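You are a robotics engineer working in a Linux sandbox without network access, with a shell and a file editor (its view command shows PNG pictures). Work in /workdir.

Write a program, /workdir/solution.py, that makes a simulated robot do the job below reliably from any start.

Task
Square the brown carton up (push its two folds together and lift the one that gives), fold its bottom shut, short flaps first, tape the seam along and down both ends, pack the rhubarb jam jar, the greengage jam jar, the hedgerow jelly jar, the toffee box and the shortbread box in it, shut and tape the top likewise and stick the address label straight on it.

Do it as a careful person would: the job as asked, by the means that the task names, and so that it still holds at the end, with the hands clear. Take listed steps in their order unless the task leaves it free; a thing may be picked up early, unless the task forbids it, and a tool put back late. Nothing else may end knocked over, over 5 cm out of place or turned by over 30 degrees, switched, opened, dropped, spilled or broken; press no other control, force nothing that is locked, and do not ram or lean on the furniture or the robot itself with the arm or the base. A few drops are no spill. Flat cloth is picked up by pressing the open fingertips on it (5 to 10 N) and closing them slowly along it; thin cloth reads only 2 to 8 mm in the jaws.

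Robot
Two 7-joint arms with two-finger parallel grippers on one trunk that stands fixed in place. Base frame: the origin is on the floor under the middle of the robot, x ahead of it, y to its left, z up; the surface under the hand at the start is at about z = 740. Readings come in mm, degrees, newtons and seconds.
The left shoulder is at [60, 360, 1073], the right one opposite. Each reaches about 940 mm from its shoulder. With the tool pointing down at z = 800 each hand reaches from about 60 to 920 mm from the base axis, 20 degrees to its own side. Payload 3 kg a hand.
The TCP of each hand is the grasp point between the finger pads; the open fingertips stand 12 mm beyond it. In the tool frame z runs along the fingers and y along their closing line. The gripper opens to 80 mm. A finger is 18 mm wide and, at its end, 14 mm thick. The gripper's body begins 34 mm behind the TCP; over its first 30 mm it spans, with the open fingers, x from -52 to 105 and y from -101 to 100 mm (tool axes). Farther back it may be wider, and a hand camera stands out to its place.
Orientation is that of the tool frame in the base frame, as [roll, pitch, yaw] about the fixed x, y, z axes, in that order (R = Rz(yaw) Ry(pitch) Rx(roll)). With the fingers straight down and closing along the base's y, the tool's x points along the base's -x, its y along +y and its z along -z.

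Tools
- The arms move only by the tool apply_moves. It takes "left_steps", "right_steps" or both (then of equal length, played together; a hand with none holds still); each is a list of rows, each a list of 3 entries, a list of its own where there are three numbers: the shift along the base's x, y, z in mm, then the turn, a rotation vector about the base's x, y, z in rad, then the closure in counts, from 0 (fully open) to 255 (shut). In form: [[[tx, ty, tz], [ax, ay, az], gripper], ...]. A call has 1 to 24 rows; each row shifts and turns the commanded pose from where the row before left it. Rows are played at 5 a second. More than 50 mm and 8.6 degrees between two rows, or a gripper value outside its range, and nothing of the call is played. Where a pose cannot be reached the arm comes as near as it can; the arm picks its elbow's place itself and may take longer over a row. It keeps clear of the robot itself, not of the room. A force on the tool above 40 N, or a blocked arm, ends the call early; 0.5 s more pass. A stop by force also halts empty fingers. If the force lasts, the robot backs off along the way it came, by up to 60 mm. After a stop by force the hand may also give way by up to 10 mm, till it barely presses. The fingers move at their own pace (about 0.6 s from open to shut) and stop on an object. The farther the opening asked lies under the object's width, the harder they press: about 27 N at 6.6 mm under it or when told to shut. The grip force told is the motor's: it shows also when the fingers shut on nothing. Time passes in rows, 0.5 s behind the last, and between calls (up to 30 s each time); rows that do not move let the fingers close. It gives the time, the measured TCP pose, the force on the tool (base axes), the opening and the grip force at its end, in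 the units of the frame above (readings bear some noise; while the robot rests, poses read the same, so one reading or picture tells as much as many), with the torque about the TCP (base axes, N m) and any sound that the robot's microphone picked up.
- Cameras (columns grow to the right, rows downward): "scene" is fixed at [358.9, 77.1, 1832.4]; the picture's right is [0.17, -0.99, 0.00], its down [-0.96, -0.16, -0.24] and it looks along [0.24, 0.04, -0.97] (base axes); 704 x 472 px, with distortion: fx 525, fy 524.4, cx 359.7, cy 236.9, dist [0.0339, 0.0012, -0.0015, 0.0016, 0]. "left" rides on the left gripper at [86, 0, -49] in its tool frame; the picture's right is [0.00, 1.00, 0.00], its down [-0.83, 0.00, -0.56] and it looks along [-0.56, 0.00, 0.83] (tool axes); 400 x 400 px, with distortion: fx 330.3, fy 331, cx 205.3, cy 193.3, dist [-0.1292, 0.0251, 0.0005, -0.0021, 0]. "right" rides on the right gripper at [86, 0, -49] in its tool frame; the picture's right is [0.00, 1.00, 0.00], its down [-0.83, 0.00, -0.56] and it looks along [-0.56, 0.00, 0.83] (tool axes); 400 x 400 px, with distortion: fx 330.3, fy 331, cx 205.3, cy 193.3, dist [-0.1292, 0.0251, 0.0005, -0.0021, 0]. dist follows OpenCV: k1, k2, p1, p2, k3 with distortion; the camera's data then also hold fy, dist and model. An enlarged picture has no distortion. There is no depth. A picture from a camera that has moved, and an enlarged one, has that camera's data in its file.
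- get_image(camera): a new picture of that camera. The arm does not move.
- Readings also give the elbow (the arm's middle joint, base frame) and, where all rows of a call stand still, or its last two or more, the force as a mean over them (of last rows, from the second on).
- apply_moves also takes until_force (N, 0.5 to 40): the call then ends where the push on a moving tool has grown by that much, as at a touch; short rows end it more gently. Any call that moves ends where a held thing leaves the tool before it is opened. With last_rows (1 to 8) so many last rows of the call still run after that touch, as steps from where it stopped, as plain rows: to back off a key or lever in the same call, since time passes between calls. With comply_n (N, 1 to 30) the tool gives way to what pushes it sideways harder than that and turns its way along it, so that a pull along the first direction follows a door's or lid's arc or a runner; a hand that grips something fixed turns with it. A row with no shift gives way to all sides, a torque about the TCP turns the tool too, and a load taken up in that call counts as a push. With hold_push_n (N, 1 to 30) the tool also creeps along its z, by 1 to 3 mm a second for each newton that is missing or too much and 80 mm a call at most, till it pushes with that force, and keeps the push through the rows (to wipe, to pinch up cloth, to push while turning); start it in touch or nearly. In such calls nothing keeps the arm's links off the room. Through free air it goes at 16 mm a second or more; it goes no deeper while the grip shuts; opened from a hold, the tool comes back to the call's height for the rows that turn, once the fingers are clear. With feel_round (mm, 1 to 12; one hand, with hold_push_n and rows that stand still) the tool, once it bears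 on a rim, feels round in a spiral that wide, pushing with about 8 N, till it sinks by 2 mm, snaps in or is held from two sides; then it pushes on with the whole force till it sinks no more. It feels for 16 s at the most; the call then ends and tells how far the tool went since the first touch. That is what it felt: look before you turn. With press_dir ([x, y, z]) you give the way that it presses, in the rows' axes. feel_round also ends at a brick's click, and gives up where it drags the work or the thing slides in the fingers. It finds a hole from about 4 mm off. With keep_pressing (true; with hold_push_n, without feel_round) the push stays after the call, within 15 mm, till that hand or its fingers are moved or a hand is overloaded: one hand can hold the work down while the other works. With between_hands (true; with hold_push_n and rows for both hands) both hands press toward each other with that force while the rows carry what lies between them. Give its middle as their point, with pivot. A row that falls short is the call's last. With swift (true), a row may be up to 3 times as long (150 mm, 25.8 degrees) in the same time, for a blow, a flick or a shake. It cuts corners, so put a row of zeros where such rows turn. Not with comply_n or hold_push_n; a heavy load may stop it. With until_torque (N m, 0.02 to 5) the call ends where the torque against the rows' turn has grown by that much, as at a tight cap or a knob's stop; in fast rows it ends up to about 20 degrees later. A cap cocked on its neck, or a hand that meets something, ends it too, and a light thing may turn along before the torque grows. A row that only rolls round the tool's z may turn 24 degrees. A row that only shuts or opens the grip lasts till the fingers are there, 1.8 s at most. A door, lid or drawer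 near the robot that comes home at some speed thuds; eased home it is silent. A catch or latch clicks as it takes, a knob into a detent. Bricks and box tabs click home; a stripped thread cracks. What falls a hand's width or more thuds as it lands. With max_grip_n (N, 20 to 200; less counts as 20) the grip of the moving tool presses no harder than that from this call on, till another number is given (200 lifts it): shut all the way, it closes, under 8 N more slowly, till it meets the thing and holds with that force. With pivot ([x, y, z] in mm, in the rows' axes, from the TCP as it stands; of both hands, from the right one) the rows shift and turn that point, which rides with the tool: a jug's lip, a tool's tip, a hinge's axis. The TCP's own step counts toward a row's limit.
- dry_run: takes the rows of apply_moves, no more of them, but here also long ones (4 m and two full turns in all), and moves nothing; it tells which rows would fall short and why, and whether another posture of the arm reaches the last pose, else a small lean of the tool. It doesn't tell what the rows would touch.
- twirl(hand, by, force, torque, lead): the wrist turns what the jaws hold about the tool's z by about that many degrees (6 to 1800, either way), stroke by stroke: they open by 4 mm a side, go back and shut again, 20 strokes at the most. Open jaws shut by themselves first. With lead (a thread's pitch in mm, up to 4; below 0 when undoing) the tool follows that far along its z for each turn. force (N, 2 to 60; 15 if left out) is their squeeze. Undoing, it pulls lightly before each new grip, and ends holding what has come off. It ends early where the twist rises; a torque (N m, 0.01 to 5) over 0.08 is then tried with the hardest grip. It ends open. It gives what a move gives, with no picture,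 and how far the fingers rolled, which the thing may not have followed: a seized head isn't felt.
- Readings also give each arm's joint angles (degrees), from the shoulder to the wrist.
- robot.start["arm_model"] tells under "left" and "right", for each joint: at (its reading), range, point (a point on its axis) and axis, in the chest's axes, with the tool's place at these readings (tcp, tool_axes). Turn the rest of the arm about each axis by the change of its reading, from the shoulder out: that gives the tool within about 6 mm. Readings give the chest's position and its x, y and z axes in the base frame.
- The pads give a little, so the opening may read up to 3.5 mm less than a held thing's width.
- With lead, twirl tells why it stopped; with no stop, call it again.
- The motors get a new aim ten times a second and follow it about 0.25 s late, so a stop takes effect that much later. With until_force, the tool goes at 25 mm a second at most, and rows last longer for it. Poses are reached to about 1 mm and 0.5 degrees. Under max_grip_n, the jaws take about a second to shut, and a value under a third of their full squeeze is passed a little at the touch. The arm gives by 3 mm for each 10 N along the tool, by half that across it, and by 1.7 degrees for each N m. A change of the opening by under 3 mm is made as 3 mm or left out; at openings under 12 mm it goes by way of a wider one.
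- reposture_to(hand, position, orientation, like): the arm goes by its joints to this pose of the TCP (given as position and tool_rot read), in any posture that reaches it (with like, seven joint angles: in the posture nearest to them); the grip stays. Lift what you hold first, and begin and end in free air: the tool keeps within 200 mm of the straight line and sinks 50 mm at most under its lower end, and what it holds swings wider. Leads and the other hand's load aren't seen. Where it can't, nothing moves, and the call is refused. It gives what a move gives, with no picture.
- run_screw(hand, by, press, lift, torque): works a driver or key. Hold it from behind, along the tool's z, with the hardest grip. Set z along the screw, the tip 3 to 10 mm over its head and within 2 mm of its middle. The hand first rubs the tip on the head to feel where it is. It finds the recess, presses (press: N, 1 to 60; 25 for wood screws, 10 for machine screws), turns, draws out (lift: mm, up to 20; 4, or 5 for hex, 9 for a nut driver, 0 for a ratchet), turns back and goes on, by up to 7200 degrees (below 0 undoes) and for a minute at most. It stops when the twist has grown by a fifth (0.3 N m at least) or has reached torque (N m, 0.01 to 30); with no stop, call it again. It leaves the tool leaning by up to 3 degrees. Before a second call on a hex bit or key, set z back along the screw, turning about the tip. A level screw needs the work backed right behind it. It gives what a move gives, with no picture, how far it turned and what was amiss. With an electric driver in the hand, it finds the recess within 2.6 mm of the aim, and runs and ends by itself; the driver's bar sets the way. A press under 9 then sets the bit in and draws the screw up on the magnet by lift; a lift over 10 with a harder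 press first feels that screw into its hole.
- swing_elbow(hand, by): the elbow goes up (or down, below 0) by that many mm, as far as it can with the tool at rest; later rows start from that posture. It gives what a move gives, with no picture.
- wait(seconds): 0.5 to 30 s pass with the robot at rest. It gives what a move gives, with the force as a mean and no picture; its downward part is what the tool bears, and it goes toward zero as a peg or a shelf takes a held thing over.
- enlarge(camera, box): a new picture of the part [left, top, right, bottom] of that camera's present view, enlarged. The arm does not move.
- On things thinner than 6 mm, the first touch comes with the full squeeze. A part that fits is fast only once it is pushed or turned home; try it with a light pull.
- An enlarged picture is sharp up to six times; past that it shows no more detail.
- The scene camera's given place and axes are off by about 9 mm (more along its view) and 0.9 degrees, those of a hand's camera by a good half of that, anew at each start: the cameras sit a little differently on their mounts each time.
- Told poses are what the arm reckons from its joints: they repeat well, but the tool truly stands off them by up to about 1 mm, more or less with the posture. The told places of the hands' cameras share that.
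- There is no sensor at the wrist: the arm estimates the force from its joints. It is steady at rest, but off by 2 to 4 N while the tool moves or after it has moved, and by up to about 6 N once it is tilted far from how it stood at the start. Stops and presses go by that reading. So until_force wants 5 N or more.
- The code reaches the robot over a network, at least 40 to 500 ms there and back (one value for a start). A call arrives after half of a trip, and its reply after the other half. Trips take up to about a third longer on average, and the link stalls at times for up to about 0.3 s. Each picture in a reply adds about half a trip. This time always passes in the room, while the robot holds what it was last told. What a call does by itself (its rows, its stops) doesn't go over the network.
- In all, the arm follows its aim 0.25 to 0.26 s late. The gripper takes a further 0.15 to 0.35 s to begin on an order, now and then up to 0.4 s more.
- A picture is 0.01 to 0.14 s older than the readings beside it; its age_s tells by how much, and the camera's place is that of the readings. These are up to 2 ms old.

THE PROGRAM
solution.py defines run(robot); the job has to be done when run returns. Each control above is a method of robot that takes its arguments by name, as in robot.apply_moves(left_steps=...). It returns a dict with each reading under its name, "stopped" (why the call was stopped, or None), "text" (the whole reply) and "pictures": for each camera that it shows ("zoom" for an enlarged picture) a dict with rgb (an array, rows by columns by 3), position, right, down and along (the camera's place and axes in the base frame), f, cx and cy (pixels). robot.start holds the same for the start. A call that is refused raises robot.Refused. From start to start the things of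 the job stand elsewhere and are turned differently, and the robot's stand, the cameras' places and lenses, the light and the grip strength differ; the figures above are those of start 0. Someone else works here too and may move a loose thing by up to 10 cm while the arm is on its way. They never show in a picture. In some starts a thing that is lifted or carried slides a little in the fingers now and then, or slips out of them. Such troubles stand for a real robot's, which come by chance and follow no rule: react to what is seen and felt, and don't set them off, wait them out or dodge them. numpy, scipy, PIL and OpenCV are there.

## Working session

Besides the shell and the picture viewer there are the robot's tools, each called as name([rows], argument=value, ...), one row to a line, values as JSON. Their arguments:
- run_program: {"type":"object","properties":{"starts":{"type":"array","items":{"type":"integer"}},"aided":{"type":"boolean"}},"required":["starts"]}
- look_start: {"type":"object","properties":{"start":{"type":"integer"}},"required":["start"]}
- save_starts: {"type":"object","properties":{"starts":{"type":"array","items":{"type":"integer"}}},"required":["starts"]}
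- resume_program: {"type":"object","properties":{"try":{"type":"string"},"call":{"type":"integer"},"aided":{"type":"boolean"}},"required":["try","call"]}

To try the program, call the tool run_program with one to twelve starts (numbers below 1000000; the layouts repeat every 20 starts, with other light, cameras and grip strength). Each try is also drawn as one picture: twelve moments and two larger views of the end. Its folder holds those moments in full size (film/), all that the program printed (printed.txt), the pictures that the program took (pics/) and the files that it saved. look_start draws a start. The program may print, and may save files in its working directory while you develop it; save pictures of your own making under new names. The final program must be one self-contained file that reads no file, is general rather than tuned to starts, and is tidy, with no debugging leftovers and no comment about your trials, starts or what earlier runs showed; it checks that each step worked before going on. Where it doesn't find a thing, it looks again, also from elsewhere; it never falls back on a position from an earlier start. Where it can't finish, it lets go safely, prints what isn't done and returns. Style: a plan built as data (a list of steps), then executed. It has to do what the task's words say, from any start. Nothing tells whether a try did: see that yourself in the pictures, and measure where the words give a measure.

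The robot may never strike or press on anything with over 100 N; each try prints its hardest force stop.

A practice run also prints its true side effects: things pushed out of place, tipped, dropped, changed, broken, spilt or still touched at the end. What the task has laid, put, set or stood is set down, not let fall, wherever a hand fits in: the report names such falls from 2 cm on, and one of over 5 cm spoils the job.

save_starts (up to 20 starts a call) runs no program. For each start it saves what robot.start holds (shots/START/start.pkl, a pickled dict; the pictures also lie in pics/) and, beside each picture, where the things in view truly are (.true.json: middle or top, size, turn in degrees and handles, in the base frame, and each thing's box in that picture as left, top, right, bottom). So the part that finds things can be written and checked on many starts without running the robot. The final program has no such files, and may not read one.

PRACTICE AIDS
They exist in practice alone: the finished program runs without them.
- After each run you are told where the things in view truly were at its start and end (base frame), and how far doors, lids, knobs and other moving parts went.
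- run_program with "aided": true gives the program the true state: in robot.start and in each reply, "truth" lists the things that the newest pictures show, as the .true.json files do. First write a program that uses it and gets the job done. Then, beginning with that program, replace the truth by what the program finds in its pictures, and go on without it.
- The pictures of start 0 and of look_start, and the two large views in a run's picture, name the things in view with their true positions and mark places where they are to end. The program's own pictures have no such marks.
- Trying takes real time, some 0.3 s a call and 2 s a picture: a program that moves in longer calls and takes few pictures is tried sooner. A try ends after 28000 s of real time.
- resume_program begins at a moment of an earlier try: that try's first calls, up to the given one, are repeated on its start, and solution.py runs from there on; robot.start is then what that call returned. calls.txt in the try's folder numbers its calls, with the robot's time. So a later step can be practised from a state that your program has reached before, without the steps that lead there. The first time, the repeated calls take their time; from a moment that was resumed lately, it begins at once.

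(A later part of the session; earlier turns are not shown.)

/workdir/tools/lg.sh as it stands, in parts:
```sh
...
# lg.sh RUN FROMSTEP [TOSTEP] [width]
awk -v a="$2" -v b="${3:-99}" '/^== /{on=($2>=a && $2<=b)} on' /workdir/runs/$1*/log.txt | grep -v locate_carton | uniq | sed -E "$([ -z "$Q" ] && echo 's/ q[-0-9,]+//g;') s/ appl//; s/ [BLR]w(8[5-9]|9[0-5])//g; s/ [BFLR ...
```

```bash
cd /workdir; awk '/== 11/{p=1} /== 14/{p=0} /== 28/{p=1} /== 31/{p=0} p' runs/092_start106/log.txt | grep -E "^==|!!|droop|carry_gun|start_tape|feel|fit red|tape \(|lay_gun|set_down|moved|follow_seam|shove|hang" | sed -E "s/ q[-0-9,]+//; s/\((5[0-9]+,[0-9]+),[0-9]+ (y[-0-9.]+) t[0-9]+\)[^[]*/\1 /; s/, 'stops so far[^]]*//; s/\['stops[^]]*\]//; s/; the commanded.*//; s/ appl \|r//" | cut -c1-170
```

```text
== 11 tape the bottom @202 t=502 
   fit red [ 557. -274.    0.] -> [ 568.1 -274.7    5.1] [71]
223 carry_gun:1504 546,-216,96 F-0,0,1 w0g16 545,190  stopped in row 5 (right hand): the held thing left the tool
!! tape the bottom: stopped in row 5 (right hand): the held thing left the tool
== 11 tape the bottom @227 t=542 AGAIN
   fit red [ 561.1 -247.2   -6. ] -> [ 557.  -249.7   -2.9] [91 80]
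   fit red [ 551.  -249.7   -8.9] -> [ 559.5 -249.8   -2.6] [69]
247 carry_gun:1504 611,-106,191 F-1,2,2 w0g16 546,190  stopped in row 16 (right hand): the held thing left the tool
!! tape the bottom: stopped in row 16 (right hand): the held thing left the tool
== 11 tape the bottom @251 t=584 AGAIN
   fit red [593.  -78.7 -36. ] -> [590.8 -75.5 -35.8] [71 63]
264 shove_gun:1565 628,-89,102 F-1,0,1 w40 546,191  
265 shove_gun:1566 628,-89,66 F-3,-0,8 w40 546,191  
   moved red tape gun 595,-74,769 -> 580,-190,769 t0 seen 265
266 shove_gun:1567 613,-206,66 F1,4,9 w39 546,191  
267 shove_gun:1568 612,-208,221 F-0,-0,1 w40 546,191  
   fit red [ 577. -191.  -36.] -> [ 576.8 -192.1  -35.3] [68 62]
272 hang_gun:1538 458,-128,88 F-1,0,1 w50 546,191  
273 hang_gun:1540 458,-128,28 F-2,0,0 w50 546,191  
275 carry_gun:1504 434,-261,378 F0,0,-3 w22g20 546,191  
276 set_down:623 435,-260,286 F-1,0,-2 w22g20 546,191  stopped in row 3 (right hand): the force on the tool changed by as much as was asked
277 lay_gun:1526 656,-261,308 F-1,-0,-4 w22g20 546,191  
278 lay_gun:1528 434,-261,32 F-1,-0,-1 w22g21 546,190  
   fit red [ 561.1 -247.2    0. ] -> [ 568.8 -244.8    0.1] [89 98]
   fit red [ 562.8 -247.8   -5.9] -> [ 570.2 -245.3    0.3] [70]
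291 carry_gun:1504 699,-87,230 F-0,1,0 w22g20 <red  -30,17,5 t93> 546,191  
292 carry_gun:1504 708,102,303 F-1,2,0 w22g20 <red  -29,17,5 t96> 546,191  
   droop 5.6
294 feel:1690 702,103,304 F-1,1,-0 w22g21 <red  -29,17,4 t91> 546,191  
295 feel:1690 699,103,304 F-1,0,0 w22g20 <red  -29,17,5 t91> 546,191  
296 feel:1690 697,103,304 F0,0,-0 w22g20 <red  -29,18,5 t90> 546,191  
297 feel:1690 694,103,304 F2,0,0 w22g20 <red  -30,18,5 t90> 546,191  
298 start_tape:1703 678,103,331 F2,1,-1 w24g20 <red  -28,20,5 t90> 546,191  
!! tape the bottom: the tape does not take on the far end
303 set_down:623 543,-261,31 F-2,-1,-3 w22g20 <red  -32,17,3 t0> 546,191  
== 11 tape the bottom @306 t=736 AGAIN
   fit red [ 577.  -247.2    0. ] -> [ 574.2 -245.1    0.4] [82 89]
   fit red [ 568.2 -248.1   -5.6] -> [ 574.7 -245.8    0.4] [68]
326 carry_gun:1504 700,-86,229 F-3,2,-0 w22g19 <red  -28,17,4 t95> 546,191  
327 carry_gun:1504 709,103,304 F-1,1,1 w22g20 <red  -28,17,4 t98> 546,191  
   droop 7.9
329 feel:1690 703,103,303 F-1,1,-1 w22g20 <red  -28,17,4 t90> 546,191  
330 feel:1690 700,104,303 F-1,1,-1 w22g20 <red  -28,17,4 t90> 546,191  
331 feel:1690 697,104,303 F-0,2,-1 w22g20 <red  -27,17,5 t90> 546,191  
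332 feel:1690 694,104,303 F2,1,-1 w22g20 <red  -28,18,5 t90> 546,191  
333 start_tape:1703 677,105,331 F4,0,-1 w23g20 <red  -28,20,4 t89> 546,191 ['heard: rip'] 
334 start_tape:1705 675,104,351 F4,1,-2 w24g20 <red  -27,21,3 t89> 546,191 ['heard: rip'] 
335 start_tape:1706 684,104,373 F-1,0,-1 w22g20 <red  -31,17,3 t89> 546,191  
336 feel:1690 684,104,373 F-1,1,-1 w22g20 <red  -31,17,3 t89> 546,191  
337 feel:1690 683,105,370 F-2,1,-1 w22g20 <red  -31,18,3 t89> 546,191  
338 feel:1690 683,105,368 F-1,1,0 w22g20 <red  -31,18,3 t89> 546,191 ['heard: rip'] 
339 feel:1690 683,105,367 F-0,0,7 w22g20 <red  -30,18,3 t89> 546,191  
340 start_tape:1709 617,108,367 F0,2,11 w22g20 <red  -30,17,4 t89> 546,191 ['heard: rip, rip'] 
344 follow_seam:1714 428,114,368 F-0,1,11 w22g20 <red  -31,17,3 t89> 546,192 ['heard: rip, rip, rip'] 
345 follow_seam:1714 396,116,367 F-1,1,8 w22g20 <red  -30,17,4 t89> 546,192 ['heard: rip'] 
346 follow_seam:1716 294,120,300 F-2,0,4 w22g20 <red  -29,18,3 t90> 546,192  
347 follow_seam:1717 245,122,249 F0,0,0 w22g20 <red  -30,17,4 t90> 546,192  
350 feel:1690 245,122,249 F0,0,-0 w22g20 <red  -30,17,4 t90> 546,190  
351 feel:1690 248,121,249 F0,0,0 w22g20 <red  -30,18,4 t90> 546,190  
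352 feel:1690 250,122,249 F-0,1,0 w22g19 <red  -31,18,4 t90> 546,190  
353 feel:1690 254,122,249 F-0,1,-0 w22g19 <red  -30,18,4 t90> 546,190  
354 feel:1690 256,121,249 F-2,1,-0 w22g20 <red  -30,17,4 t90> 546,190  
355 feel:1690 258,122,248 F-5,2,0 w22g20 <red  -30,16,4 t90> 547,190 ['heard: rip'] 
== 12 put the tape gun back @360 t=867 
361 carry_gun:1504 535,-266,239 F-0,-1,-4 w22g20 <red  -30,18,9 t18> 547,192  
362 carry_gun:1504 540,-278,229 F0,-1,-4 w22g20 <red  -29,17,10 t19> 547,192  
363 set_down:623 540,-277,30 F-1,-1,0 w22g20 <red  -32,17,1 t0> 547,192  
   fit red [ 565.1 -277.7   -0.9] -> [ 569.2 -274.4    5.2] [71]
== 13 check the bottom tape @371 t=898 
   tape (-1, 36) [65 64 64 65 62 61 60 58 57 57 57 43 90 87 87 86 83 81 83]
   tape (1, 36) [42 33 26 19 16 17 22 28 33 38 43 37 49 49 48 46 45 43 44]
== 28 tape the top @518 t=1311 
   fit red [ 560.2 -277.4   -0.8] -> [ 569.  -274.5    5.2] [68]
539 carry_gun:1504 695,-86,227 F-1,2,-0 w22g20 <red  -30,18,2 t88> 540,185  
540 carry_gun:1504 708,103,230 F-0,2,0 w22g20 <red  -30,18,2 t94> 540,185  
   droop 4.4
542 feel:1690 702,102,230 F-1,1,0 w22g20 <red  -30,17,3 t90> 540,185  
543 feel:1690 699,103,230 F-1,1,0 w22g20 <red  -30,18,2 t89> 540,185  
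544 feel:1690 696,103,230 F-0,1,0 w22g20 <red  -30,18,2 t89> 540,185  
545 feel:1690 694,102,230 F3,2,-0 w22g20 <red  -30,17,2 t89> 540,185  
546 start_tape:1703 680,102,258 F3,2,-0 w23g20 <red  -29,20,2 t89> 540,185 ['heard: rip'] 
547 start_tape:1705 678,102,271 F3,2,-1 w24g20 <red  -29,20,2 t89> 540,185  
548 start_tape:1706 682,103,294 F-2,2,0 w22g20 <red  -32,18,3 t89> 540,185  
549 feel:1690 683,103,294 F-2,2,0 w22g20 <red  -32,17,3 t89> 540,185  
550 feel:1690 682,103,291 F-2,2,0 w22g20 <red  -32,18,3 t89> 540,185  
551 feel:1690 683,102,290 F-1,2,7 w22g20 <red  -33,17,3 t90> 540,185 ['heard: snap, rip'] 
552 start_tape:1709 616,103,290 F-0,2,9 w22g20 <red  -32,18,3 t90> 540,185 ['heard: rip, rip'] 
556 follow_seam:1714 428,102,291 F1,1,11 w22g20 <red  -32,17,3 t90> 540,185 ['heard: rip, rip, rip, rip'] 
557 follow_seam:1714 396,103,289 F-0,0,10 w22g20 <red  -32,18,3 t90> 540,185 ['heard: rip'] 
558 follow_seam:1716 292,102,222 F-0,0,4 w22g20 <red  -31,18,3 t90> 540,185  
559 follow_seam:1717 244,102,171 F-1,1,-0 w22g20 <red  -32,18,3 t90> 540,185  
562 feel:1690 244,103,171 F-1,0,-0 w22g20 <red  -32,18,3 t90> 540,185  
563 feel:1690 247,102,171 F-1,1,-0 w22g20 <red  -32,17,3 t90> 540,185  
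564 feel:1690 250,103,171 F-1,1,-0 w22g20 <red  -33,18,3 t90> 540,185  
565 feel:1690 252,102,171 F-1,1,0 w22g20 <red  -32,17,3 t90> 540,185  
566 feel:1690 254,102,170 F-6,1,1 w22g20 <red  -33,17,3 t90> 540,185 ['heard: rip'] 
== 29 put the tape gun back @571 t=1438 
572 carry_gun:1504 538,-270,233 F-2,-0,-4 w22g20 <red  -31,18,11 t20> 541,185  
573 carry_gun:1504 542,-281,230 F0,-0,-4 w22g20 <red  -31,18,11 t18> 541,185  
574 set_down:623 542,-282,30 F-0,0,-0 w22g21 <red  -33,18,1 t0> 541,185  
   fit red [ 566.  -280.5   -0.8] -> [ 572.9 -276.7    5.1] [71]
== 30 check the top tape @582 t=1468 
   tape (-1, 36) [67 66 65 66 66 66 63 63 63 58 57 40 65 62 61 59 58 54 54]
   tape (1, 36) [52 41 33 24 15 15 19 26 32 39 45 34  4  1  1  2  2  2 16]
   tape (1, 26) [16 20 24 30 35 41 46 55 60 65 68 49  3  2  2  1  1  2  8]
!! check the top tape: the tape does not run the whole way
== 28 tape the top @597 t=1490 
   fit red [ 572.9 -279.7   -0.9] -> [ 573.1 -276.9    5.2] [69]
627 carry_gun:1504 707,-88,227 F-1,2,0 w22g20 <red  -30,18,3 t94> 541,184  
628 carry_gun:1504 710,102,230 F-1,1,1 w22g20 <red  -30,17,3 t97> 541,184  
   droop 7.0
!! tape the top: the gun has turned in the fingers
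634 set_down:623 548,-276,32 F0,0,-2 w22g21 <red  -30,17,0 t1> 541,184  
== 28 tape the top @637 t=1578 AGAIN
   fit red [ 577.  -255.2    6. ] -> [ 572.2 -258.2    4.6] [85 83]
   fit red [ 569.2 -261.2   -1.4] -> [ 574.3 -257.3    5.2] [70]
657 carry_gun:1504 553,-225,90 F-1,0,0 w0g16 541,184  stopped in row 5 (right hand): the held thing left the tool
!! tape the top: stopped in row 5 (right hand): the held thing left the tool
== 28 tape the top @661 t=1616 AGAIN
   fit red [ 569.1 -239.2   -6. ] -> [ 574.3 -237.3   -3.9] [100  92]
   fit red [ 571.3 -237.3   -9.9] -> [ 576.4 -238.1   -4.1] [69]
681 carry_gun:1504 716,20,230 F-1,1,0 w22g20 <red  -30,17,1 t93> 541,184  
682 carry_gun:1504 710,101,230 F-1,2,-0 w22g20 <red  -30,17,2 t93> 541,184  
   droop 3.7
684 feel:1690 704,102,230 F-1,1,-1 w22g20 <red  -30,18,1 t89> 541,184  
685 feel:1690 701,102,230 F-0,1,-1 w22g20 <red  -30,18,2 t89> 541,184  
686 feel:1690 698,101,230 F-0,0,0 w22g20 <red  -30,17,2 t89> 541,184  
687 feel:1690 695,101,231 F2,1,0 w22g20 <red  -30,17,2 t89> 541,184  
688 start_tape:1703 678,101,258 F2,2,-0 w24g20 <red  -29,21,2 t89> 541,184 ['heard: rip'] 
689 start_tape:1705 677,101,271 F2,1,-0 w24g20 <red  -29,20,2 t89> 541,184 ['heard: rip'] 
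690 start_tape:1706 684,101,294 F-1,1,0 w22g20 <red  -32,17,2 t90> 541,184  
691 feel:1690 684,101,294 F-1,1,0 w22g20 <red  -32,17,2 t90> 541,184  
692 feel:1690 684,101,292 F-1,1,0 w22g20 <red  -33,17,2 t90> 541,184  
693 feel:1690 684,101,290 F0,1,7 w22g20 <red  -32,17,2 t90> 541,184 ['heard: rip'] 
694 feel:1690 684,101,290 F1,0,12 w22g20 <red  -32,17,2 t90> 541,184  
695 start_tape:1709 618,102,290 F1,1,11 w22g20 <red  -32,18,2 t90> 541,184 ['heard: rip, rip'] 
699 follow_seam:1714 428,102,291 F1,2,12 w22g20 <red  -32,17,2 t90> 541,184 ['heard: rip, rip, rip, rip'] 
700 follow_seam:1714 397,102,289 F1,2,9 w22g20 <red  -32,17,2 t90> 541,184 ['heard: rip'] 
701 follow_seam:1716 293,101,222 F-2,0,3 w22g20 <red  -32,18,2 t90> 541,184  
702 follow_seam:1717 245,102,171 F-2,1,-1 w22g20 <red  -32,17,1 t90> 541,184  
705 feel:1690 245,102,171 F-2,1,-0 w22g20 <red  -32,18,2 t90> 541,184  
706 feel:1690 248,101,171 F-2,1,0 w22g20 <red  -32,18,2 t90> 541,184  
707 feel:1690 252,102,171 F-2,1,1 w22g20 <red  -33,17,2 t90> 541,184  
708 feel:1690 254,102,171 F-4,1,1 w22g20 <red  -32,18,1 t90> 541,184  
709 feel:1690 255,102,170 F-7,1,2 w22g20 <red  -32,17,2 t90> 542,184 ['heard: rip'] 
== 29 put the tape gun back @714 t=1741 
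715 carry_gun:1504 536,-251,241 F-1,-0,0 w0g16 542,184 ['heard: thud'] stopped in row 23 (right hand): the held thing left the tool
!! put the tape gun back: stopped in row 23 (right hand): the held thing left the tool
== 29 put the tape gun back @719 t=1752 AGAIN
   fit red [ 449.5 -199.1   42. ] -> [ 455.  -200.2   39. ] [92  0]
724 hang_gun:1538 340,-273,89 F-1,-2,-0 w50 542,184  
725 hang_gun:1540 341,-272,29 F-1,-0,1 w50 542,184  
727 carry_gun:1504 390,-265,378 F-1,-1,-4 w22g20 542,184  
728 carry_gun:1504 439,-258,379 F-1,-1,-3 w22g20 542,184  
729 set_down:623 439,-257,289 F-2,-2,-2 w22g20 542,184  stopped in row 3 (right hand): the force on the tool changed by as much as was asked
730 lay_gun:1526 661,-257,310 F-1,-2,-5 w22g20 542,184  
731 lay_gun:1528 439,-258,30 F-1,-2,-1 w22g20 542,184  
   moved red tape gun 585,-241,777 -> 581,-244,769 t0 seen 731
   fit red [ 577.  -239.2    0. ] -> [ 576.9 -245.2   -0.7] [89 83]
   fit red [ 573.9 -245.2   -6.7] -> [ 580.  -245.7   -0.7] [69]
744 carry_gun:1504 546,-275,130 F0,-1,-4 w22g20 <red  -30,17,2 t3> 542,184  
745 set_down:623 545,-276,31 F-2,-1,-2 w22g20 <red  -30,17,2 t1> 542,184  
   fit red [ 564.1 -279.9   -0.8] -> [ 571.3 -277.2    5.2] [74]
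== 30 check the top tape @753 t=1853 AGAIN
   tape (-1, 36) [65 65 65 64 66 64 64 62 63 57 54 39 65 62 59 58 56 54 53]
   tape (1, 36) [53 40 34 23 15 15 19 24 30 35 42 32 49 49 47 45 45 41 40]
```

```bash
cd /workdir && ls && wc -l src/*.py && cat src/70_tape.py
```

```text
data
dev
pics
runs
shots
solution.py
src
src_bak_0050
src_bak_0300
src_bak_0410
src_bak_0450
src_bak_2110
src_bak_2240
start0
tools
view
    96 src/10_head.py
   142 src/20_things.py
   227 src/30_vision.py
   188 src/40_arms.py
   154 src/50_find.py
   294 src/55_goods.py
   334 src/60_carton.py
   456 src/70_tape.py
   110 src/80_plan.py
    96 src/9_dev.py
  2097 total
# ------------------------------------------------------------------ handling the tape gun

GRIP = np.array([-28.0, -16, 29])           # where the gun is held, right behind the roll, in its frame as it lies
LEVER = np.array([171.0, -34, 0])           # from the grip to the roller
BUTT, NOSE = -134, 150                      # the last place to hold its handle, and its front end
HANDLE, HANGING = 22, 380                   # the handle's width, and the height at which a hanging gun is carried


def on_feeder(job):
    """Points round the feeder's top, with a margin, and round the label, whose free end juts out."""
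    return world(job.label, np.vstack([border(69, 69, FEEDER, 10) + 26 * X, border(57, 38, FEEDER, 10)]))


def off_the_feeder(job, place):
    """The nearest place for the gun at which the wide hand that takes it clears the label's feeder."""
    places = [place + [0, shift, 0] for shift in span(0, 90, 5)]
    return next((one for one in places if clearance(at(one, Pose(GRIP, down(), OPEN)), on_feeder(job)) > 3), place)


def shut_on_handle(job, force):
    opening = job.arms.grip("right", SHUT, max_grip_n=force)
    require(abs(opening - HANDLE) < 3, "the gun's handle is not between the fingers")


def grip_handle(job, height):
    """Close the right hand on the gun's handle, this much higher than for carrying it."""
    arms, grasp = job.arms, Pose(GRIP + height * Z, down(), OPEN)
    behind = moved(grasp, -9 * X)
    try:
        arms.drive("right", [raised(behind, 75)], job.gun)
        arms.drive("right", [behind], job.gun, until_force=20)
        arms.drive("right", [opened(grasp, HANDLE + 10)], job.gun, step=3)
        shut_on_handle(job, 200)
    except Trouble:
        release_gun(job)
        raise
    if job.gun_home is None:
        job.gun_home = job.gun.copy()
    return at(job.gun, grasp)


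def release_gun(job):
    """Open the right hand, draw it back from the roll and lift it."""
    hand = opened(job.arms.aim["right"], OPEN)
    clear = moved(hand, 6 * hand.R[:, 0])
    job.arms.drive("right", [hand, clear, raised(clear, 180)], step=20)


def slide_gun(job, place):
    """Draw the gun over the table by the upper edge of its handle, with the hand above the feeder."""
    if apart(place, job.gun) > 1:
        grip_handle(job, 17)
        job.arms.drive("right", [Pose(GRIP + 17 * Z, down(), SHUT)], place, step=10)
        release_gun(job)
        job.gun = place.copy()


def round_the_nose(start, end):
    """A way between two poses on which the gun turns round its nose, so that a fall would be short."""
    nose, way, poses = down().T @ LEVER, Rotation.from_matrix(end.R @ start.R.T).as_rotvec(), []
    for part in span(0, 1, 1 / 6):
        R = Rotation.from_rotvec(way * part).as_matrix() @ start.R
        poses.append(Pose((start.p + start.R @ nose) * (1 - part) + (end.p + end.R @ nose) * part - R @ nose, R, SHUT))
    return poses


def carry_gun(job, path, play=6):
    """Carry the gun along the path; a handle that has turned in the fingers spreads them, by no more than the play."""
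    job.arms.drive("right", [opened(pose, SHUT) for pose in path], step=30, sweep=6.5, rest=2)
    opening = job.arms.measured("right").opening
    if opening < HANDLE - 6:
        raise Slipped("the gun has slipped out")
    require(opening < HANDLE + play, "the gun has turned in the fingers")


def lay_gun(job):
    """Lower the held gun to its place and let go; if it hangs and lands on its nose, swing the hand down round that."""
    arms, (_, rest, place) = job.arms, job.held
    arms.set_down("right", arms.aim["right"]._replace(p=rest.p + Z))
    landed, length = arms.aim["right"], NOSE - local(place, rest.p)[0]
    angle = np.degrees(np.arcsin(min((landed.p[2] + 5) / length, 1)))
    tilt = Rotation.from_matrix(landed.R @ rest.R.T).as_rotvec()

    def swung(part):
        ahead = max(1.1 * length * (1 - cos(angle * part)) - 90 * (1 - cos(angle)), 0)
        height = 1 + (landed.p[2] + 8 - rest.p[2]) * sin(angle * part) / sin(angle)
        R = Rotation.from_rotvec(tilt * part).as_matrix() @ rest.R
        return Pose(rest.p + turn(Z, place[2]) @ [ahead, 0, height], R, SHUT)

    if landed.p[2] > rest.p[2] + 25:
        arms.drive("right", [moved(landed, 20 * Z), moved(swung(1), 12 * Z)], step=15)
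        with contextlib.suppress(Touched):
            arms.drive("right", [swung(part) for part in span(1, 0, 1 / 10)], until_force=20)
    job.gun, job.held = place, None
    release_gun(job)


def hang_gun(job, grasp, place, flip):
    """Lift the gun by its handle in a light grip, so that it hangs, and lay it at the place, turned over if flip."""
    arms = job.arms
    yaw = 180 * (flip != (abs(wrap(heading("right", grasp) - job.gun[2])) > 90))
    rest = at(place, Pose(local(job.gun, grasp.p) * [1, -1 if flip else 1, 1], down(yaw), OPEN))
    arms.travel(300, right=backed(grasp, 60))
    try:
        arms.drive("right", [grasp], until_force=15)
        shut_on_handle(job, 20)
    except Trouble:
        release_gun(job)
        raise
    job.held = Held("right", rest, place)
    carry_gun(job, arms.route("right", raised(rest._replace(R=turn(Y, -30 * flip) @ rest.R), HANGING), HANGING))
    lay_gun(job)


def first_free(job, poses, height, *points):
    """The first of these poses round the gun that the right hand reaches from this height past all things, or None."""
    carton = [border(OUTER_L + 5, OUTER_W + 10, level) for level in (20, BOTTOM_UP)]
    left_hand = [ring(120, [300], job.anchor.p)] if job.anchor else []
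    points = np.vstack([on_leaflet(job, 10), on_feeder(job), world(job.carton, np.vstack(carton)), *left_hand, *points])
    return next((pose for pose in (at(job.gun, pose) for pose in poses) if clearance(pose, points) > 3
                 and reachable("right", pose) and reachable("right", raised(pose, height))), None)


def shove_gun(job, spots, opening, way):
    """Set the fingertips at the first of these spots in the gun's frame that is free, and draw them along the way."""
    arms = job.arms
    start = first_free(job, [Pose(np.array(spot, float), down(yaw) @ turn(Y, tilt), opening) for spot in spots
                             for tilt in (0, 12, -12, 20, -20) for yaw in span(0, 345, 15)], 220)
    require(start, "the tape gun lies where it cannot be taken")
    arms.travel(220, right=backed(start, 40))
    arms.drive("right", [start], step=4, rest=2)
    arms.drive("right", [moved(start, way)], step=10)
    arms.drive("right", [raised(arms.aim["right"], 220)], step=20)


def toward(job, place):
    """A stretch of the way from the gun toward a place."""
    return unit((place - job.gun) * [1, 1, 0]) * np.clip(apart(place, job.gun), 50, 120)


def tip_gun_over(job, views, spots, place):
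    """Draw a gun that stands on its edge near the place by its top or, when it is there, push it over."""
    handle = search(views, gun_handle(), spots)[0]
    rolls = [search(views, upright_roll(), spots[apart(spots, handle) < reach]) for reach in (135, 170)]
    require(rolls[-1][1] > 0.5, "the tape gun is not to be found")
    job.gun = next(roll for roll, score in rolls if score > 0.5)
    top, side = (0, 0, 116), np.copysign(1, local(job.gun, place)[1])
    if apart(job.gun, place) > 130:
        shove_gun(job, [top], 8, toward(job, place))
    else:
        shove_gun(job, [(0, -55 * side, 100), top], 8, turn(Z, job.gun[2]) @ [0, 100 * side, 0])


def fetch_gun(job):
    """Find the gun after a mishap, and bring it back near its home with the proper side up."""
    shapes = {1: tape_gun(), -1: overturned_gun()}
    place = off_the_feeder(job, job.gun_home) * [1, 1, 0] + [0, 15, 0]
    for _ in range(6):
        views, spots = overlook(job, 250, ["right"]), table_spots(job, 1000, 350, 8) - [48, 0]
        guess, score, face = max(((*search(views, shape, spots), face) for face, shape in shapes.items()),
                                 key=lambda found: found[1])
        if score < 0.87:
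            tip_gun_over(job, views, spots, place)
            continue
        job.gun = fit(views, shapes[face], guess, [10, 10, 8])[0]
        if (face > 0 and apart(job.gun, job.gun_home) < 110 and abs(wrap(job.gun[2] - job.gun_home[2])) < 30
                and first_free(job, [Pose(GRIP + 17 * Z, down(), OPEN)], 220)):
            return
        hub = np.array([HUB[0], face * HUB[1], 62])
        grasp = first_free(job, [Pose(np.array([x, face * GRIP[1], GRIP[2]]), down(yaw) @ turn(Y, tilt), 50)
                                 for x in (BUTT, -100, -66) for tilt in (0, 20, -20) for yaw in (0, 180)],
                           HANGING, world(job.gun, ring(55, [58], hub)))
        if grasp:
            hang_gun(job, grasp, place, face < 0 and local(job.gun, grasp.p)[0] < BUTT + 1)
        else:
            shove_gun(job, [hub], 40, toward(job, place))
    raise Trouble("the tape gun does not come back to its place")


def take_gun(job):
    """Find the gun and close the right hand on its handle."""
    if job.gun_home is not None:
        fetch_gun(job)
    for _ in range(4):
        last = job.gun
        job.arms.travel(220, last, right=Pose(GRIP + 150 * Z, down(), OPEN))
        job.gun = pinpoint(job, "right", "tape gun", tape_gun(), last)[0]
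        if near(job.gun, last, 20, 12):
            break
    slide_gun(job, off_the_feeder(job, job.gun))
    job.held = Held("right", grip_handle(job, 0), job.gun)


# ------------------------------------------------------------------ tape and label

ROLLER_RADIUS = 12.5
LABEL_OFFSET = -38                          # the label goes on the middle of the right flap
SHUT_FLAPS = (90, 90, 90, 90)
TAILS = {BOTTOM_UP: 54, UPRIGHT: 47}        # how far the tape runs down each end

# The right arm's joints, elbow out, for pointing ahead at the feeder and over the carton.
PEELING, LAYING = [-80, 45, 60, 145, -135, 35, -10], [-10, 40, 60, 120, -100, 55, 28]


def gun_axes(lean):
    """The upright gun: nose down at lean 0, nose ahead at 90, the roll on the far or upper side."""
    return np.column_stack([[sin(lean), 0, -cos(lean)], [cos(lean), 0, sin(lean)], -Y])


def droop(view):
    """How far the held gun's nose has sunk in the fingers, from where its handle's edges would meet in the picture."""
    rows = np.arange(40, 280, 2)
    count, labels = cv2.connectedComponents(np.uint8(view.mask("red")[rows]))
    require(count > 1, "the gun's handle is not in sight")
    handle = labels == np.bincount(labels[labels > 0]).argmax()
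    widths = CANVAS - handle[:, ::-1].argmax(1) - handle.argmax(1)
    slope, width = theilslopes(widths, rows - MIDDLE)[:2]
    return 90 - CAMERA_SLOPE - np.degrees(np.arctan2(width, -slope * view.focal))


class Roller:
    """Guides the held gun's roller over the carton.

    A point is x, z (from the top), the way that the face there looks (0 far, 90 up, 180 near) and
    the gun's lean, then the force to press with or the gap to leave.
    """

    def __init__(self, job, top):
        self.arms, self.carton, self.top = job.arms, job.carton, top
        self.lever, self.grip = LEVER.copy(), down()

    def allow_for_droop(self, limit):
        angle = droop(self.arms.look("right"))
        require(abs(angle) < limit, "the gun has turned in the fingers")
        self.grip = turn(Y, -angle) @ down()

    def pose(self, x, z, facing, lean, press=0, gap=0):
        """The hand's pose for a point, set deeper by what arm and grip give under the force."""
        normal, gun = np.array([cos(facing), 0, sin(facing)]), gun_axes(lean)
        sideways = np.cross(gun[:, 2], unit(gun @ self.lever))
        give = 0.45 * normal + 1.05 * sideways * (sideways @ normal)
        roller = [x, 0, self.top + z] + normal * (ROLLER_RADIUS + gap) - press * give
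        return at(self.carton, Pose(roller - gun @ self.lever, gun @ self.grip, SHUT))

    def roll(self, *points, step=4, sweep=3):
        """Go through the points; returns what was heard on the way."""
        self.arms.sounds.clear()
        self.arms.drive("right", [self.pose(*point) for point in points], step=step, sweep=sweep, rest=2)
        return "".join(self.arms.sounds)

    def feel(self, x, z, facing, lean):
        """Step toward a face till the roller lags behind its aim, and learn from that where it sits in the grip."""
        normal, lags = np.array([cos(facing), 0, sin(facing)]), []
        for gap in span(6, -18, 3):
            self.roll((x, z, facing, lean, 0, gap))
            hand = self.arms.measured("right")
            height = (local(self.carton, hand.p + hand.R @ self.grip.T @ self.lever) - [x, 0, self.top + z]) @ normal
            lags.append(height - gap)
            if lags[-1] - min(lags) > 2:
                self.lever -= (height - ROLLER_RADIUS + 1) * (normal @ gun_axes(lean))
                return
        raise Trouble("the roller does not meet the carton where it should")


def start_tape(roller, tail, press):
    """Press the tape's end on the far wall and roll it up the wall, over the edge and onto the seam."""
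    roller.feel(OUTER_L, -tail, 0, 3)
    heard = roller.roll((OUTER_L, -tail, 0, 3, press), (OUTER_L, 26 - tail, 0, 3, press + 1))
    require("rip" in heard, "the tape does not take on the far end")
    roller.roll((OUTER_L, -8, 0, 3, press + 2), step=6)
    roller.roll((OUTER_L, -6, 0, 3, 0, 1), *((OUTER_L, 0, facing, 0, 0, 2 + facing / 45) for facing in (0, 30, 60, 90)),
                (108, 0, 90, 0, 0, 6))
    roller.feel(108, 0, 90, 0)
    require("rip" in roller.roll((108, 0, 90, 0, 10), (40, 0, 90, 0, 10), step=5), "the tape does not unroll")


def follow_seam(roller):
    """Roll on along the seam, lean the gun back at its end, and round the near edge without pressing on it."""
    heard = roller.roll((-30, 0, 90, 8, 10), (-109, 0, 90, 22, 10), step=8)
    require("rip" in heard, "the tape does not unroll along the seam")
    roller.roll((-106, 0, 90, 42, 8), (-106, 0, 90, 62, 7.5), step=8)
    roller.roll((-114, 0, 90, 65, 7), (-115, 0, 115, 68, 4), (-117, -2, 140, 70, 1), (-OUTER_L, -4, 160, 72, 0, 1),
                (-OUTER_L, -6, 180, 75, 0, 1.5), (-OUTER_L, -12, 180, 75, 0, 6))


def end_tape(roller, tail):
    """Roll the tape down the near wall, tip the gun till its blade cuts, and take the gun off."""
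    roller.feel(-OUTER_L, -12, 180, 75)
    for start, press in ((-12, 11), (-6, 14), (-6, 17)):
        if "rip" in roller.roll((-OUTER_L, start, 180, 75, press), (-OUTER_L, -tail, 180, 72, press + 1), step=5):
            break
    require(any(roller.roll((-OUTER_L, -tail, 180, 56, push), (-OUTER_L, -tail, 180, 38, push + 1), step=6, sweep=2)
                .endswith("snap") for push in press + np.array([1, 4, 7])), "the blade does not cut the tape")
    roller.roll((-OUTER_L, -tail, 180, 38, 0, 35), step=6)
    roller.roll((-OUTER_L, -20, 180, 45, 0, 45), (-OUTER_L, 90, 180, 45, 0, 45), step=10)


def tape_seam(job, attempt, hinge):
    """Tape the far end, the seam and the near end, while the left hand holds the carton wherever the gun is not."""
    arms, top, tail = job.arms, hinge + CARD / 2, TAILS[hinge]
    if not job.anchor:
        locate_carton(job, standing_carton(hinge, SHUT_FLAPS))
        arms.travel(hinge + 130, job.carton, left=astride(hinge + 85),
                    right=Pose(np.array([0, -300, 330.0]), down(70), OPEN))
    hold_shut(job, hinge, 4)
    expect_flaps(job, hinge, SHUT_FLAPS, "the flaps are not shut", hands=["right"])
    take_gun(job)
    if attempt:
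        hold_shut(job, hinge, 4)
    carton, roller = job.carton, Roller(job, top)
    ready = roller.pose(OUTER_L, -tail, 0, 3, gap=18)
    abreast = moved(ready, turn(Z, carton[2]) @ [0, -190, 0])
    upright = round_the_nose(moved(arms.aim["right"], 30 * Z), moved(abreast, (56 + tail - top) * Z))
    carry_gun(job, [*upright, abreast, ready, roller.pose(OUTER_L, -tail, 0, 3, gap=12)], 2)
    roller.allow_for_droop(6 + 2 * attempt)
    start_tape(roller, tail, 11 + attempt)

    edge, job.anchor = flap_pose(Y, HALF_W, hinge, 90, 18, 50), None
    arms.drive("left", [astride(top + 18), moved(astride(top + 48), 60 * Y),
                        Pose(np.array([-40, 140, top + 70]), down(-90), OPEN), moved(edge, 30 * Z), moved(edge, 3 * Z)],
               carton, step=20)
    arms.drive("left", [moved(edge, -7 * Z)], carton, step=3, rest=2)
    follow_seam(roller)

    arms.drive("left", [moved(edge, 35 * Z), astride(top + 40, 70, 70), astride(top + 4, 70, 70)], carton, step=20)
    arms.drive("left", [astride(top - 10, 70, 70)], carton, step=3, rest=2)
    end_tape(roller, tail)
    arms.drive("left", [astride(top + 50, 70, 70), Pose(np.array([0, 260, top + 160]), down(-45), OPEN)],
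               carton, step=20)


def withdraw_gun(job):
    """Take the gun away from the carton; the left hand makes way unless it has to keep the flaps shut."""
    arms, hand = job.arms, job.arms.aim["right"]
    if apart(hand.p, job.held.pose.p) > 60:
        hand = moved(hand, [25 * np.sign(hand.p[0] - job.carton[0]), 0, 10])
        arms.drive("right", [hand], step=8)
    if not job.anchor:
        arms.travel(300, left=aside("left"))
    hand = raised(hand, 240 - (hand.R @ down() @ LEVER)[2])
    beside_it = [max(hand.p[0], job.carton[0] - 60), min(hand.p[1], job.carton[1] - 230), hand.p[2]]
    arms.drive("right", [hand, hand._replace(p=np.array(beside_it))], step=20)


def put_gun_back(job, attempt, hinge):
    """Lay the gun down where it was taken from."""
    arms, place = job.arms, off_the_feeder(job, job.gun_home)
    rest = at(place, Pose(GRIP, down(), OPEN))
    if job.held:
        way = [at(job.carton, Pose(np.array([-60, -230, hinge + 190.0]), gun_axes(90) @ down(), SHUT)),
               raised(rest, 230)]
    else:
        take_gun(job)
        way = [raised(arms.aim["right"], 130), raised(rest, 130)]
    job.held = Held("right", rest, place)
    carry_gun(job, way)
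    lay_gun(job)
    slide_gun(job, job.gun_home)
    job.gun = pinpoint(job, "right", "tape gun", tape_gun(), job.gun_home)[0]
    require(near(job.gun, job.gun_home, 25, 15), "the gun does not lie in its place")
    job.gun_home = None


def tape_contrast(job, top, end, slope):
    """How much the seam differs from the card beside it, from the carton's middle to one end and down that end."""
    job.arms.travel(top + 120, job.carton, left=camera_pose([end * OUTER_L, 0, top], 90 + 90 * end, slope, 220))
    view = job.arms.look("left")
    line = np.vstack([lattice(end * span(0, 110, 10), [0], [top]),
                      lattice([end * OUTER_L], [0], top - span(10, 40, 5))])
    stripes = world(job.carton, line + lattice([0], [-8, 8, -45, 45], [0])[:, None])
    logs = np.log(pick(view.image, view.project(stripes)) + 4)
    return np.linalg.norm(logs[:2].mean(0) - logs[2:].mean(0), axis=1)


def check_tape(job, attempt, hinge):
    """With both hands off, the flaps have to stay shut, and tape has to show along the seam and down both ends."""
    expect_flaps(job, hinge, SHUT_FLAPS, "the tape does not hold the flaps shut", 12)
    job.arms.reposture("right", aside("right"))
    for end in (-1, 1):
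        require(any(np.sum(tape_contrast(job, hinge + CARD / 2, end, slope) < 0.07) < 2 for slope in (36, 26)),
                "the tape does not run the whole way")


def label_pose(x, z, pitch, opening):
    """The right hand pointing ahead and down by the pitch, one finger over the other."""
    return Pose(np.array([x, 0, z], float), turn(Y, pitch - 90) @ down(90), opening)


def peel_label(job, attempt):
    """Take the label by its free end and peel it off the feeder."""
    arms = job.arms
    for _ in range(3):
        last = job.label
        arms.travel(280, left=aside("left"), right=camera_pose(world(last, FEEDER * Z), 90, 11, 240))
        view = arms.look("right")
        guess = search([view], label_feeder(), around(last, 120, 4), span(-30, 30, 3))[0]
        job.label, quality = fit([view], address_label(FEEDER), guess, [15, 15, 6], (5, 2.5))
        if near(job.label, last, 25, 20):
            break
    require(quality[0] > 0.6, "the label is not on its feeder")
    arms.reposture("right", at(job.label, label_pose(0, 240, 50, 50)), PEELING)
    arms.drive("right", [label_pose(x, z, 50, 50) for x, z in ((-20, 180), (-72, 130), (-72, 89), (-45, 89))],
               job.label, step=12, rest=2)
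    arms.drive("right", [label_pose(-37, 111, 50, 50)], job.label, step=5, rest=1)
    arms.grip("right", SHUT, max_grip_n=20)
    arms.drive("right", [label_pose(-20, 159, 50, SHUT), label_pose(-10, 229, 50, SHUT)], job.label, step=8, rest=1)
    stuck = world(job.label, lattice(span(0, 45, 15), span(-30, 30, 15), [FEEDER]))
    require(share([arms.look("right")], "dark", stuck) > 0.4, "the label has stayed on its feeder")


def lay_label(job, attempt):
    """Lower the hanging label lengthwise on the right flap and let go; if it has clung, the left hand holds it down."""
    arms, flap, top = job.arms, beside(job.carton, LABEL_OFFSET), UPRIGHT + CARD / 2
    far_end = Pose(np.array([42, 0, top + 11]), turn(Z, 45) @ turn(Y, 25) @ down(-180), 8)

    def guide(*points, **options):
        arms.drive("right", [label_pose(x, top + z, pitch, arms.aim["right"].opening) for x, z, pitch in points],
                   flap, **options)

    if apart(arms.aim["right"].p, flap) > 150:
        arms.drive("right", [moved(raised(arms.aim["right"], 290), 20 * X)])
        arms.reposture("right", at(flap, label_pose(-27, 290, 40, SHUT)), LAYING)
    guide((-27, 115, 40), (-27, 80, 40), step=20, rest=2)
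    guide((-27, 68, 40), (-40, 48, 45), (-47, 30, 50), step=4, rest=1)
    if attempt:
        arms.travel(200, flap, left=moved(backed(far_end, 50), 100 * Y))
        arms.drive("left", [backed(far_end, 50), backed(far_end, 15)], flap, step=20)
        arms.drive("left", [far_end], flap, step=4, rest=2)
    arms.grip("right", 12)
    guide((-70, 30, 50), step=3, rest=1)
    guide((-90, 90, 50), step=10)
    if attempt:
        arms.drive("left", [backed(far_end, 50), moved(backed(far_end, 50), 100 * Y)], flap, step=20)
        arms.travel(200, left=aside("left"))
    covered = world(flap, lattice(span(-15, 45, 15), span(-24, 24, 12), [top]))
    require(share([arms.look("right")], "brown", covered) < 0.4, "the label clings to a finger")


def press_label(job, attempt):
    """Press the label down at both ends and in the middle."""
    arms, flap = job.arms, beside(job.carton, LABEL_OFFSET)
    for x in (38, 0, -38):
        press = Pose(np.array([x, 0, UPRIGHT + CARD / 2 + 9]), turn(X, 10) @ down(90), 8)
        arms.drive("right", [moved(press, 25 * Z)], flap, step=20)
        arms.drive("right", [press], flap, step=5, rest=3)
        arms.drive("right", [moved(press, 25 * Z)], flap, step=10)


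def check_label(job, attempt):
    """The label has to show on the flap, in line with the carton."""
    arms, aimed, top = job.arms, beside(job.carton, LABEL_OFFSET), UPRIGHT + CARD / 2
    arms.travel(260, right=camera_pose(world(aimed, top * Z), 90, 20 - 8 * attempt, 260))
    view = arms.look("right")
    guess = search([view], address_label(top), around(aimed, 40, 3))[0]
    place, quality = fit([view], address_label(top), guess, [15, 15, 6], (5, 2.5))
    require(quality[0] > 0.5 and near(place, aimed, 25, 6), "the label is not straight on the carton")
```

```bash
cd /workdir && cat src/80_plan.py && cat tools/build.py && head -30 tools/smoke.py
```

```text
# ------------------------------------------------------------------ the plan

def clear_hands(job, attempt=0):
    """Lift both hands away from the work."""
    job.arms.travel(330, **{hand: aside(hand) for hand in HANDS})


# tries: how often a step may fail; back: how many steps before it the work is then taken up again.
Step = namedtuple("Step", "name action tries arguments back", defaults=(3, (), 0))
PLAN = [Step("survey the table", survey),
        Step("calibrate the cameras", calibrate),
        Step("find the things", find_things),
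        Step("tell the goods apart", name_goods),
        Step("clear the work spot", make_room, 10),
        Step("slide the carton to the work spot", slide_carton),
        Step("square the carton up", square_up, 6),
        Step("stand it bottom up", stand_bottom_up),
        Step("fold the short bottom flaps", fold_short_bottom_flaps),
        Step("swing the seam into line", swing_carton),
        Step("fold the long bottom flaps", fold_long_bottom_flaps),
        Step("tape the bottom", tape_seam, 6, [BOTTOM_UP]),
        Step("put the tape gun back", put_gun_back, 6, [BOTTOM_UP]),
        Step("check the bottom tape", check_tape, 3, [BOTTOM_UP], 2),
        Step("turn the carton upright", turn_upright),
        Step("spread the top flaps", spread_flaps),
        *(step for good in GOODS for step in (Step(f"pack the {good.name}", pack, 8, [good]),
                                              Step(f"check the {good.name}", check_packed, 3, [good]))),
        Step("fold the short top flaps", fold_short_top_flaps),
        Step("fold the long top flaps", fold_long_top_flaps),
        Step("tape the top", tape_seam, 6, [UPRIGHT]),
        Step("put the tape gun back", put_gun_back, 6, [UPRIGHT]),
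        Step("check the top tape", check_tape, 3, [UPRIGHT], 2),
        Step("peel the label off", peel_label),
        Step("lay the label on", lay_label),
        Step("press the label down", press_label),
        Step("check the label", check_label, 2),
        Step("clear the hands", clear_hands)]


def draw_in(job):
    """Bring a hand whose arm is stretched nearer to its shoulder, so that it can move freely again."""
    for hand in HANDS:
        if job.arms.reading[hand + "_joint angles"][3] < 45:
            pose = job.arms.aim[hand]
            job.arms.drive(hand, [moved(pose, 80 * unit(shoulder(hand) - pose.p))], step=15)


def free_hand(job, trouble):
    """After trouble, put a held thing down where it belongs, or note where it has fallen."""
    arms, (hand, pose, place) = job.arms, job.held
    if isinstance(trouble, Slipped) or arms.measured(hand).opening < 10:
        place[:2] += (arms.aim[hand].p - pose.p)[:2]
        job.held = None
    elif hand == "right":
        withdraw_gun(job)
    arms.drive(hand, [raised(arms.aim[hand], 330)], step=30)
    try:
        arms.reposture(hand, raised(pose, 330))
    except Trouble:
        arms.drive(hand, [opened(raised(pose, 330), SHUT)], step=30, sweep=6)
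    if job.held and hand == "right":
        lay_gun(job)
    elif job.held:
        arms.drive(hand, [opened(moved(pose, 40 * Z), SHUT)], step=30)
        arms.set_down(hand, moved(pose, Z))
        job.held = None
    arms.grip(hand, pose.opening)
    arms.drive(hand, [raised(arms.aim[hand], 200)], step=20)


def perform(job, step, attempt):
    """Try a step once; returns whether it worked."""
    try:
        step.action(job, attempt, *step.arguments)
        return True
    except (Trouble, ValueError, cv2.error) as trouble:
        print(f"{step.name}: {trouble}")
        for _ in range(3):
            with contextlib.suppress(Trouble):
                draw_in(job)
                if job.held:
                    free_hand(job, trouble)
        return False


def give_up(job, steps):
    """Set down what is still held, lift the hands away and tell which steps are left."""
    if job.held:
        hand, here = job.held.hand, job.arms.aim[job.held.hand]
        with contextlib.suppress(Trouble):
            job.arms.set_down(hand, moved(here, (job.held.pose.p - here.p) * Z))
            job.arms.grip(hand, job.held.pose.opening)
    for hand in HANDS:
        with contextlib.suppress(Trouble):
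            job.arms.travel(330, **{hand: aside(hand)})
    print("Not done: " + "; ".join(step.name for step in steps))


def run(robot):
    job, index, failures = Job(robot), 0, [0] * len(PLAN)
    while index < len(PLAN):
        step = PLAN[index]
        if perform(job, step, failures[index]):
            index += 1
            continue
        failures[index] += 1
        if failures[index] == step.tries or job.held:
            return give_up(job, PLAN[index:])
        index -= step.back
    print("The carton is packed, taped and labelled.")
import sys,glob
parts=sorted(glob.glob('/workdir/src/[1-8]*.py'))
s=''.join(open(p).read() for p in parts)
open('/workdir/dev/sol.py','w').write(s)
if len(sys.argv)>1:
    exp=[a[4:] for a in sys.argv if a.startswith('exp=')]
    if exp: s=''.join(open(p).read() for p in parts[:-1])+open(exp[0]).read()+'\n'+open(parts[-1]).read()
    if sys.argv[1]=='final': open('/workdir/solution.py','w').write(s)
    else: open('/workdir/solution.py','w').write(s+'\n\nDEV_ARGS='+repr(sys.argv[1:])+'\n'+open('/workdir/src/9_dev.py').read())
import sys,os,runpy,pickle; sys.path.insert(0,'/workdir/tools'); os.makedirs('/tmp/smoke',exist_ok=True); os.chdir('/tmp/smoke')
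import mock
m=mock.Mock(); m.start['clock']=0; rd=m.read
def read():
    r=rd(); r.update(clock=0,**{h+k:v for h in('left','right') for k,v in(('_joint angles',[0]),('_grasp_force',0))}); return r
m.read=read
def gi(camera): print('smoke ok'); os._exit(0)
m.get_image=gi
runpy.run_path('/workdir/solution.py')['run'](m)
```

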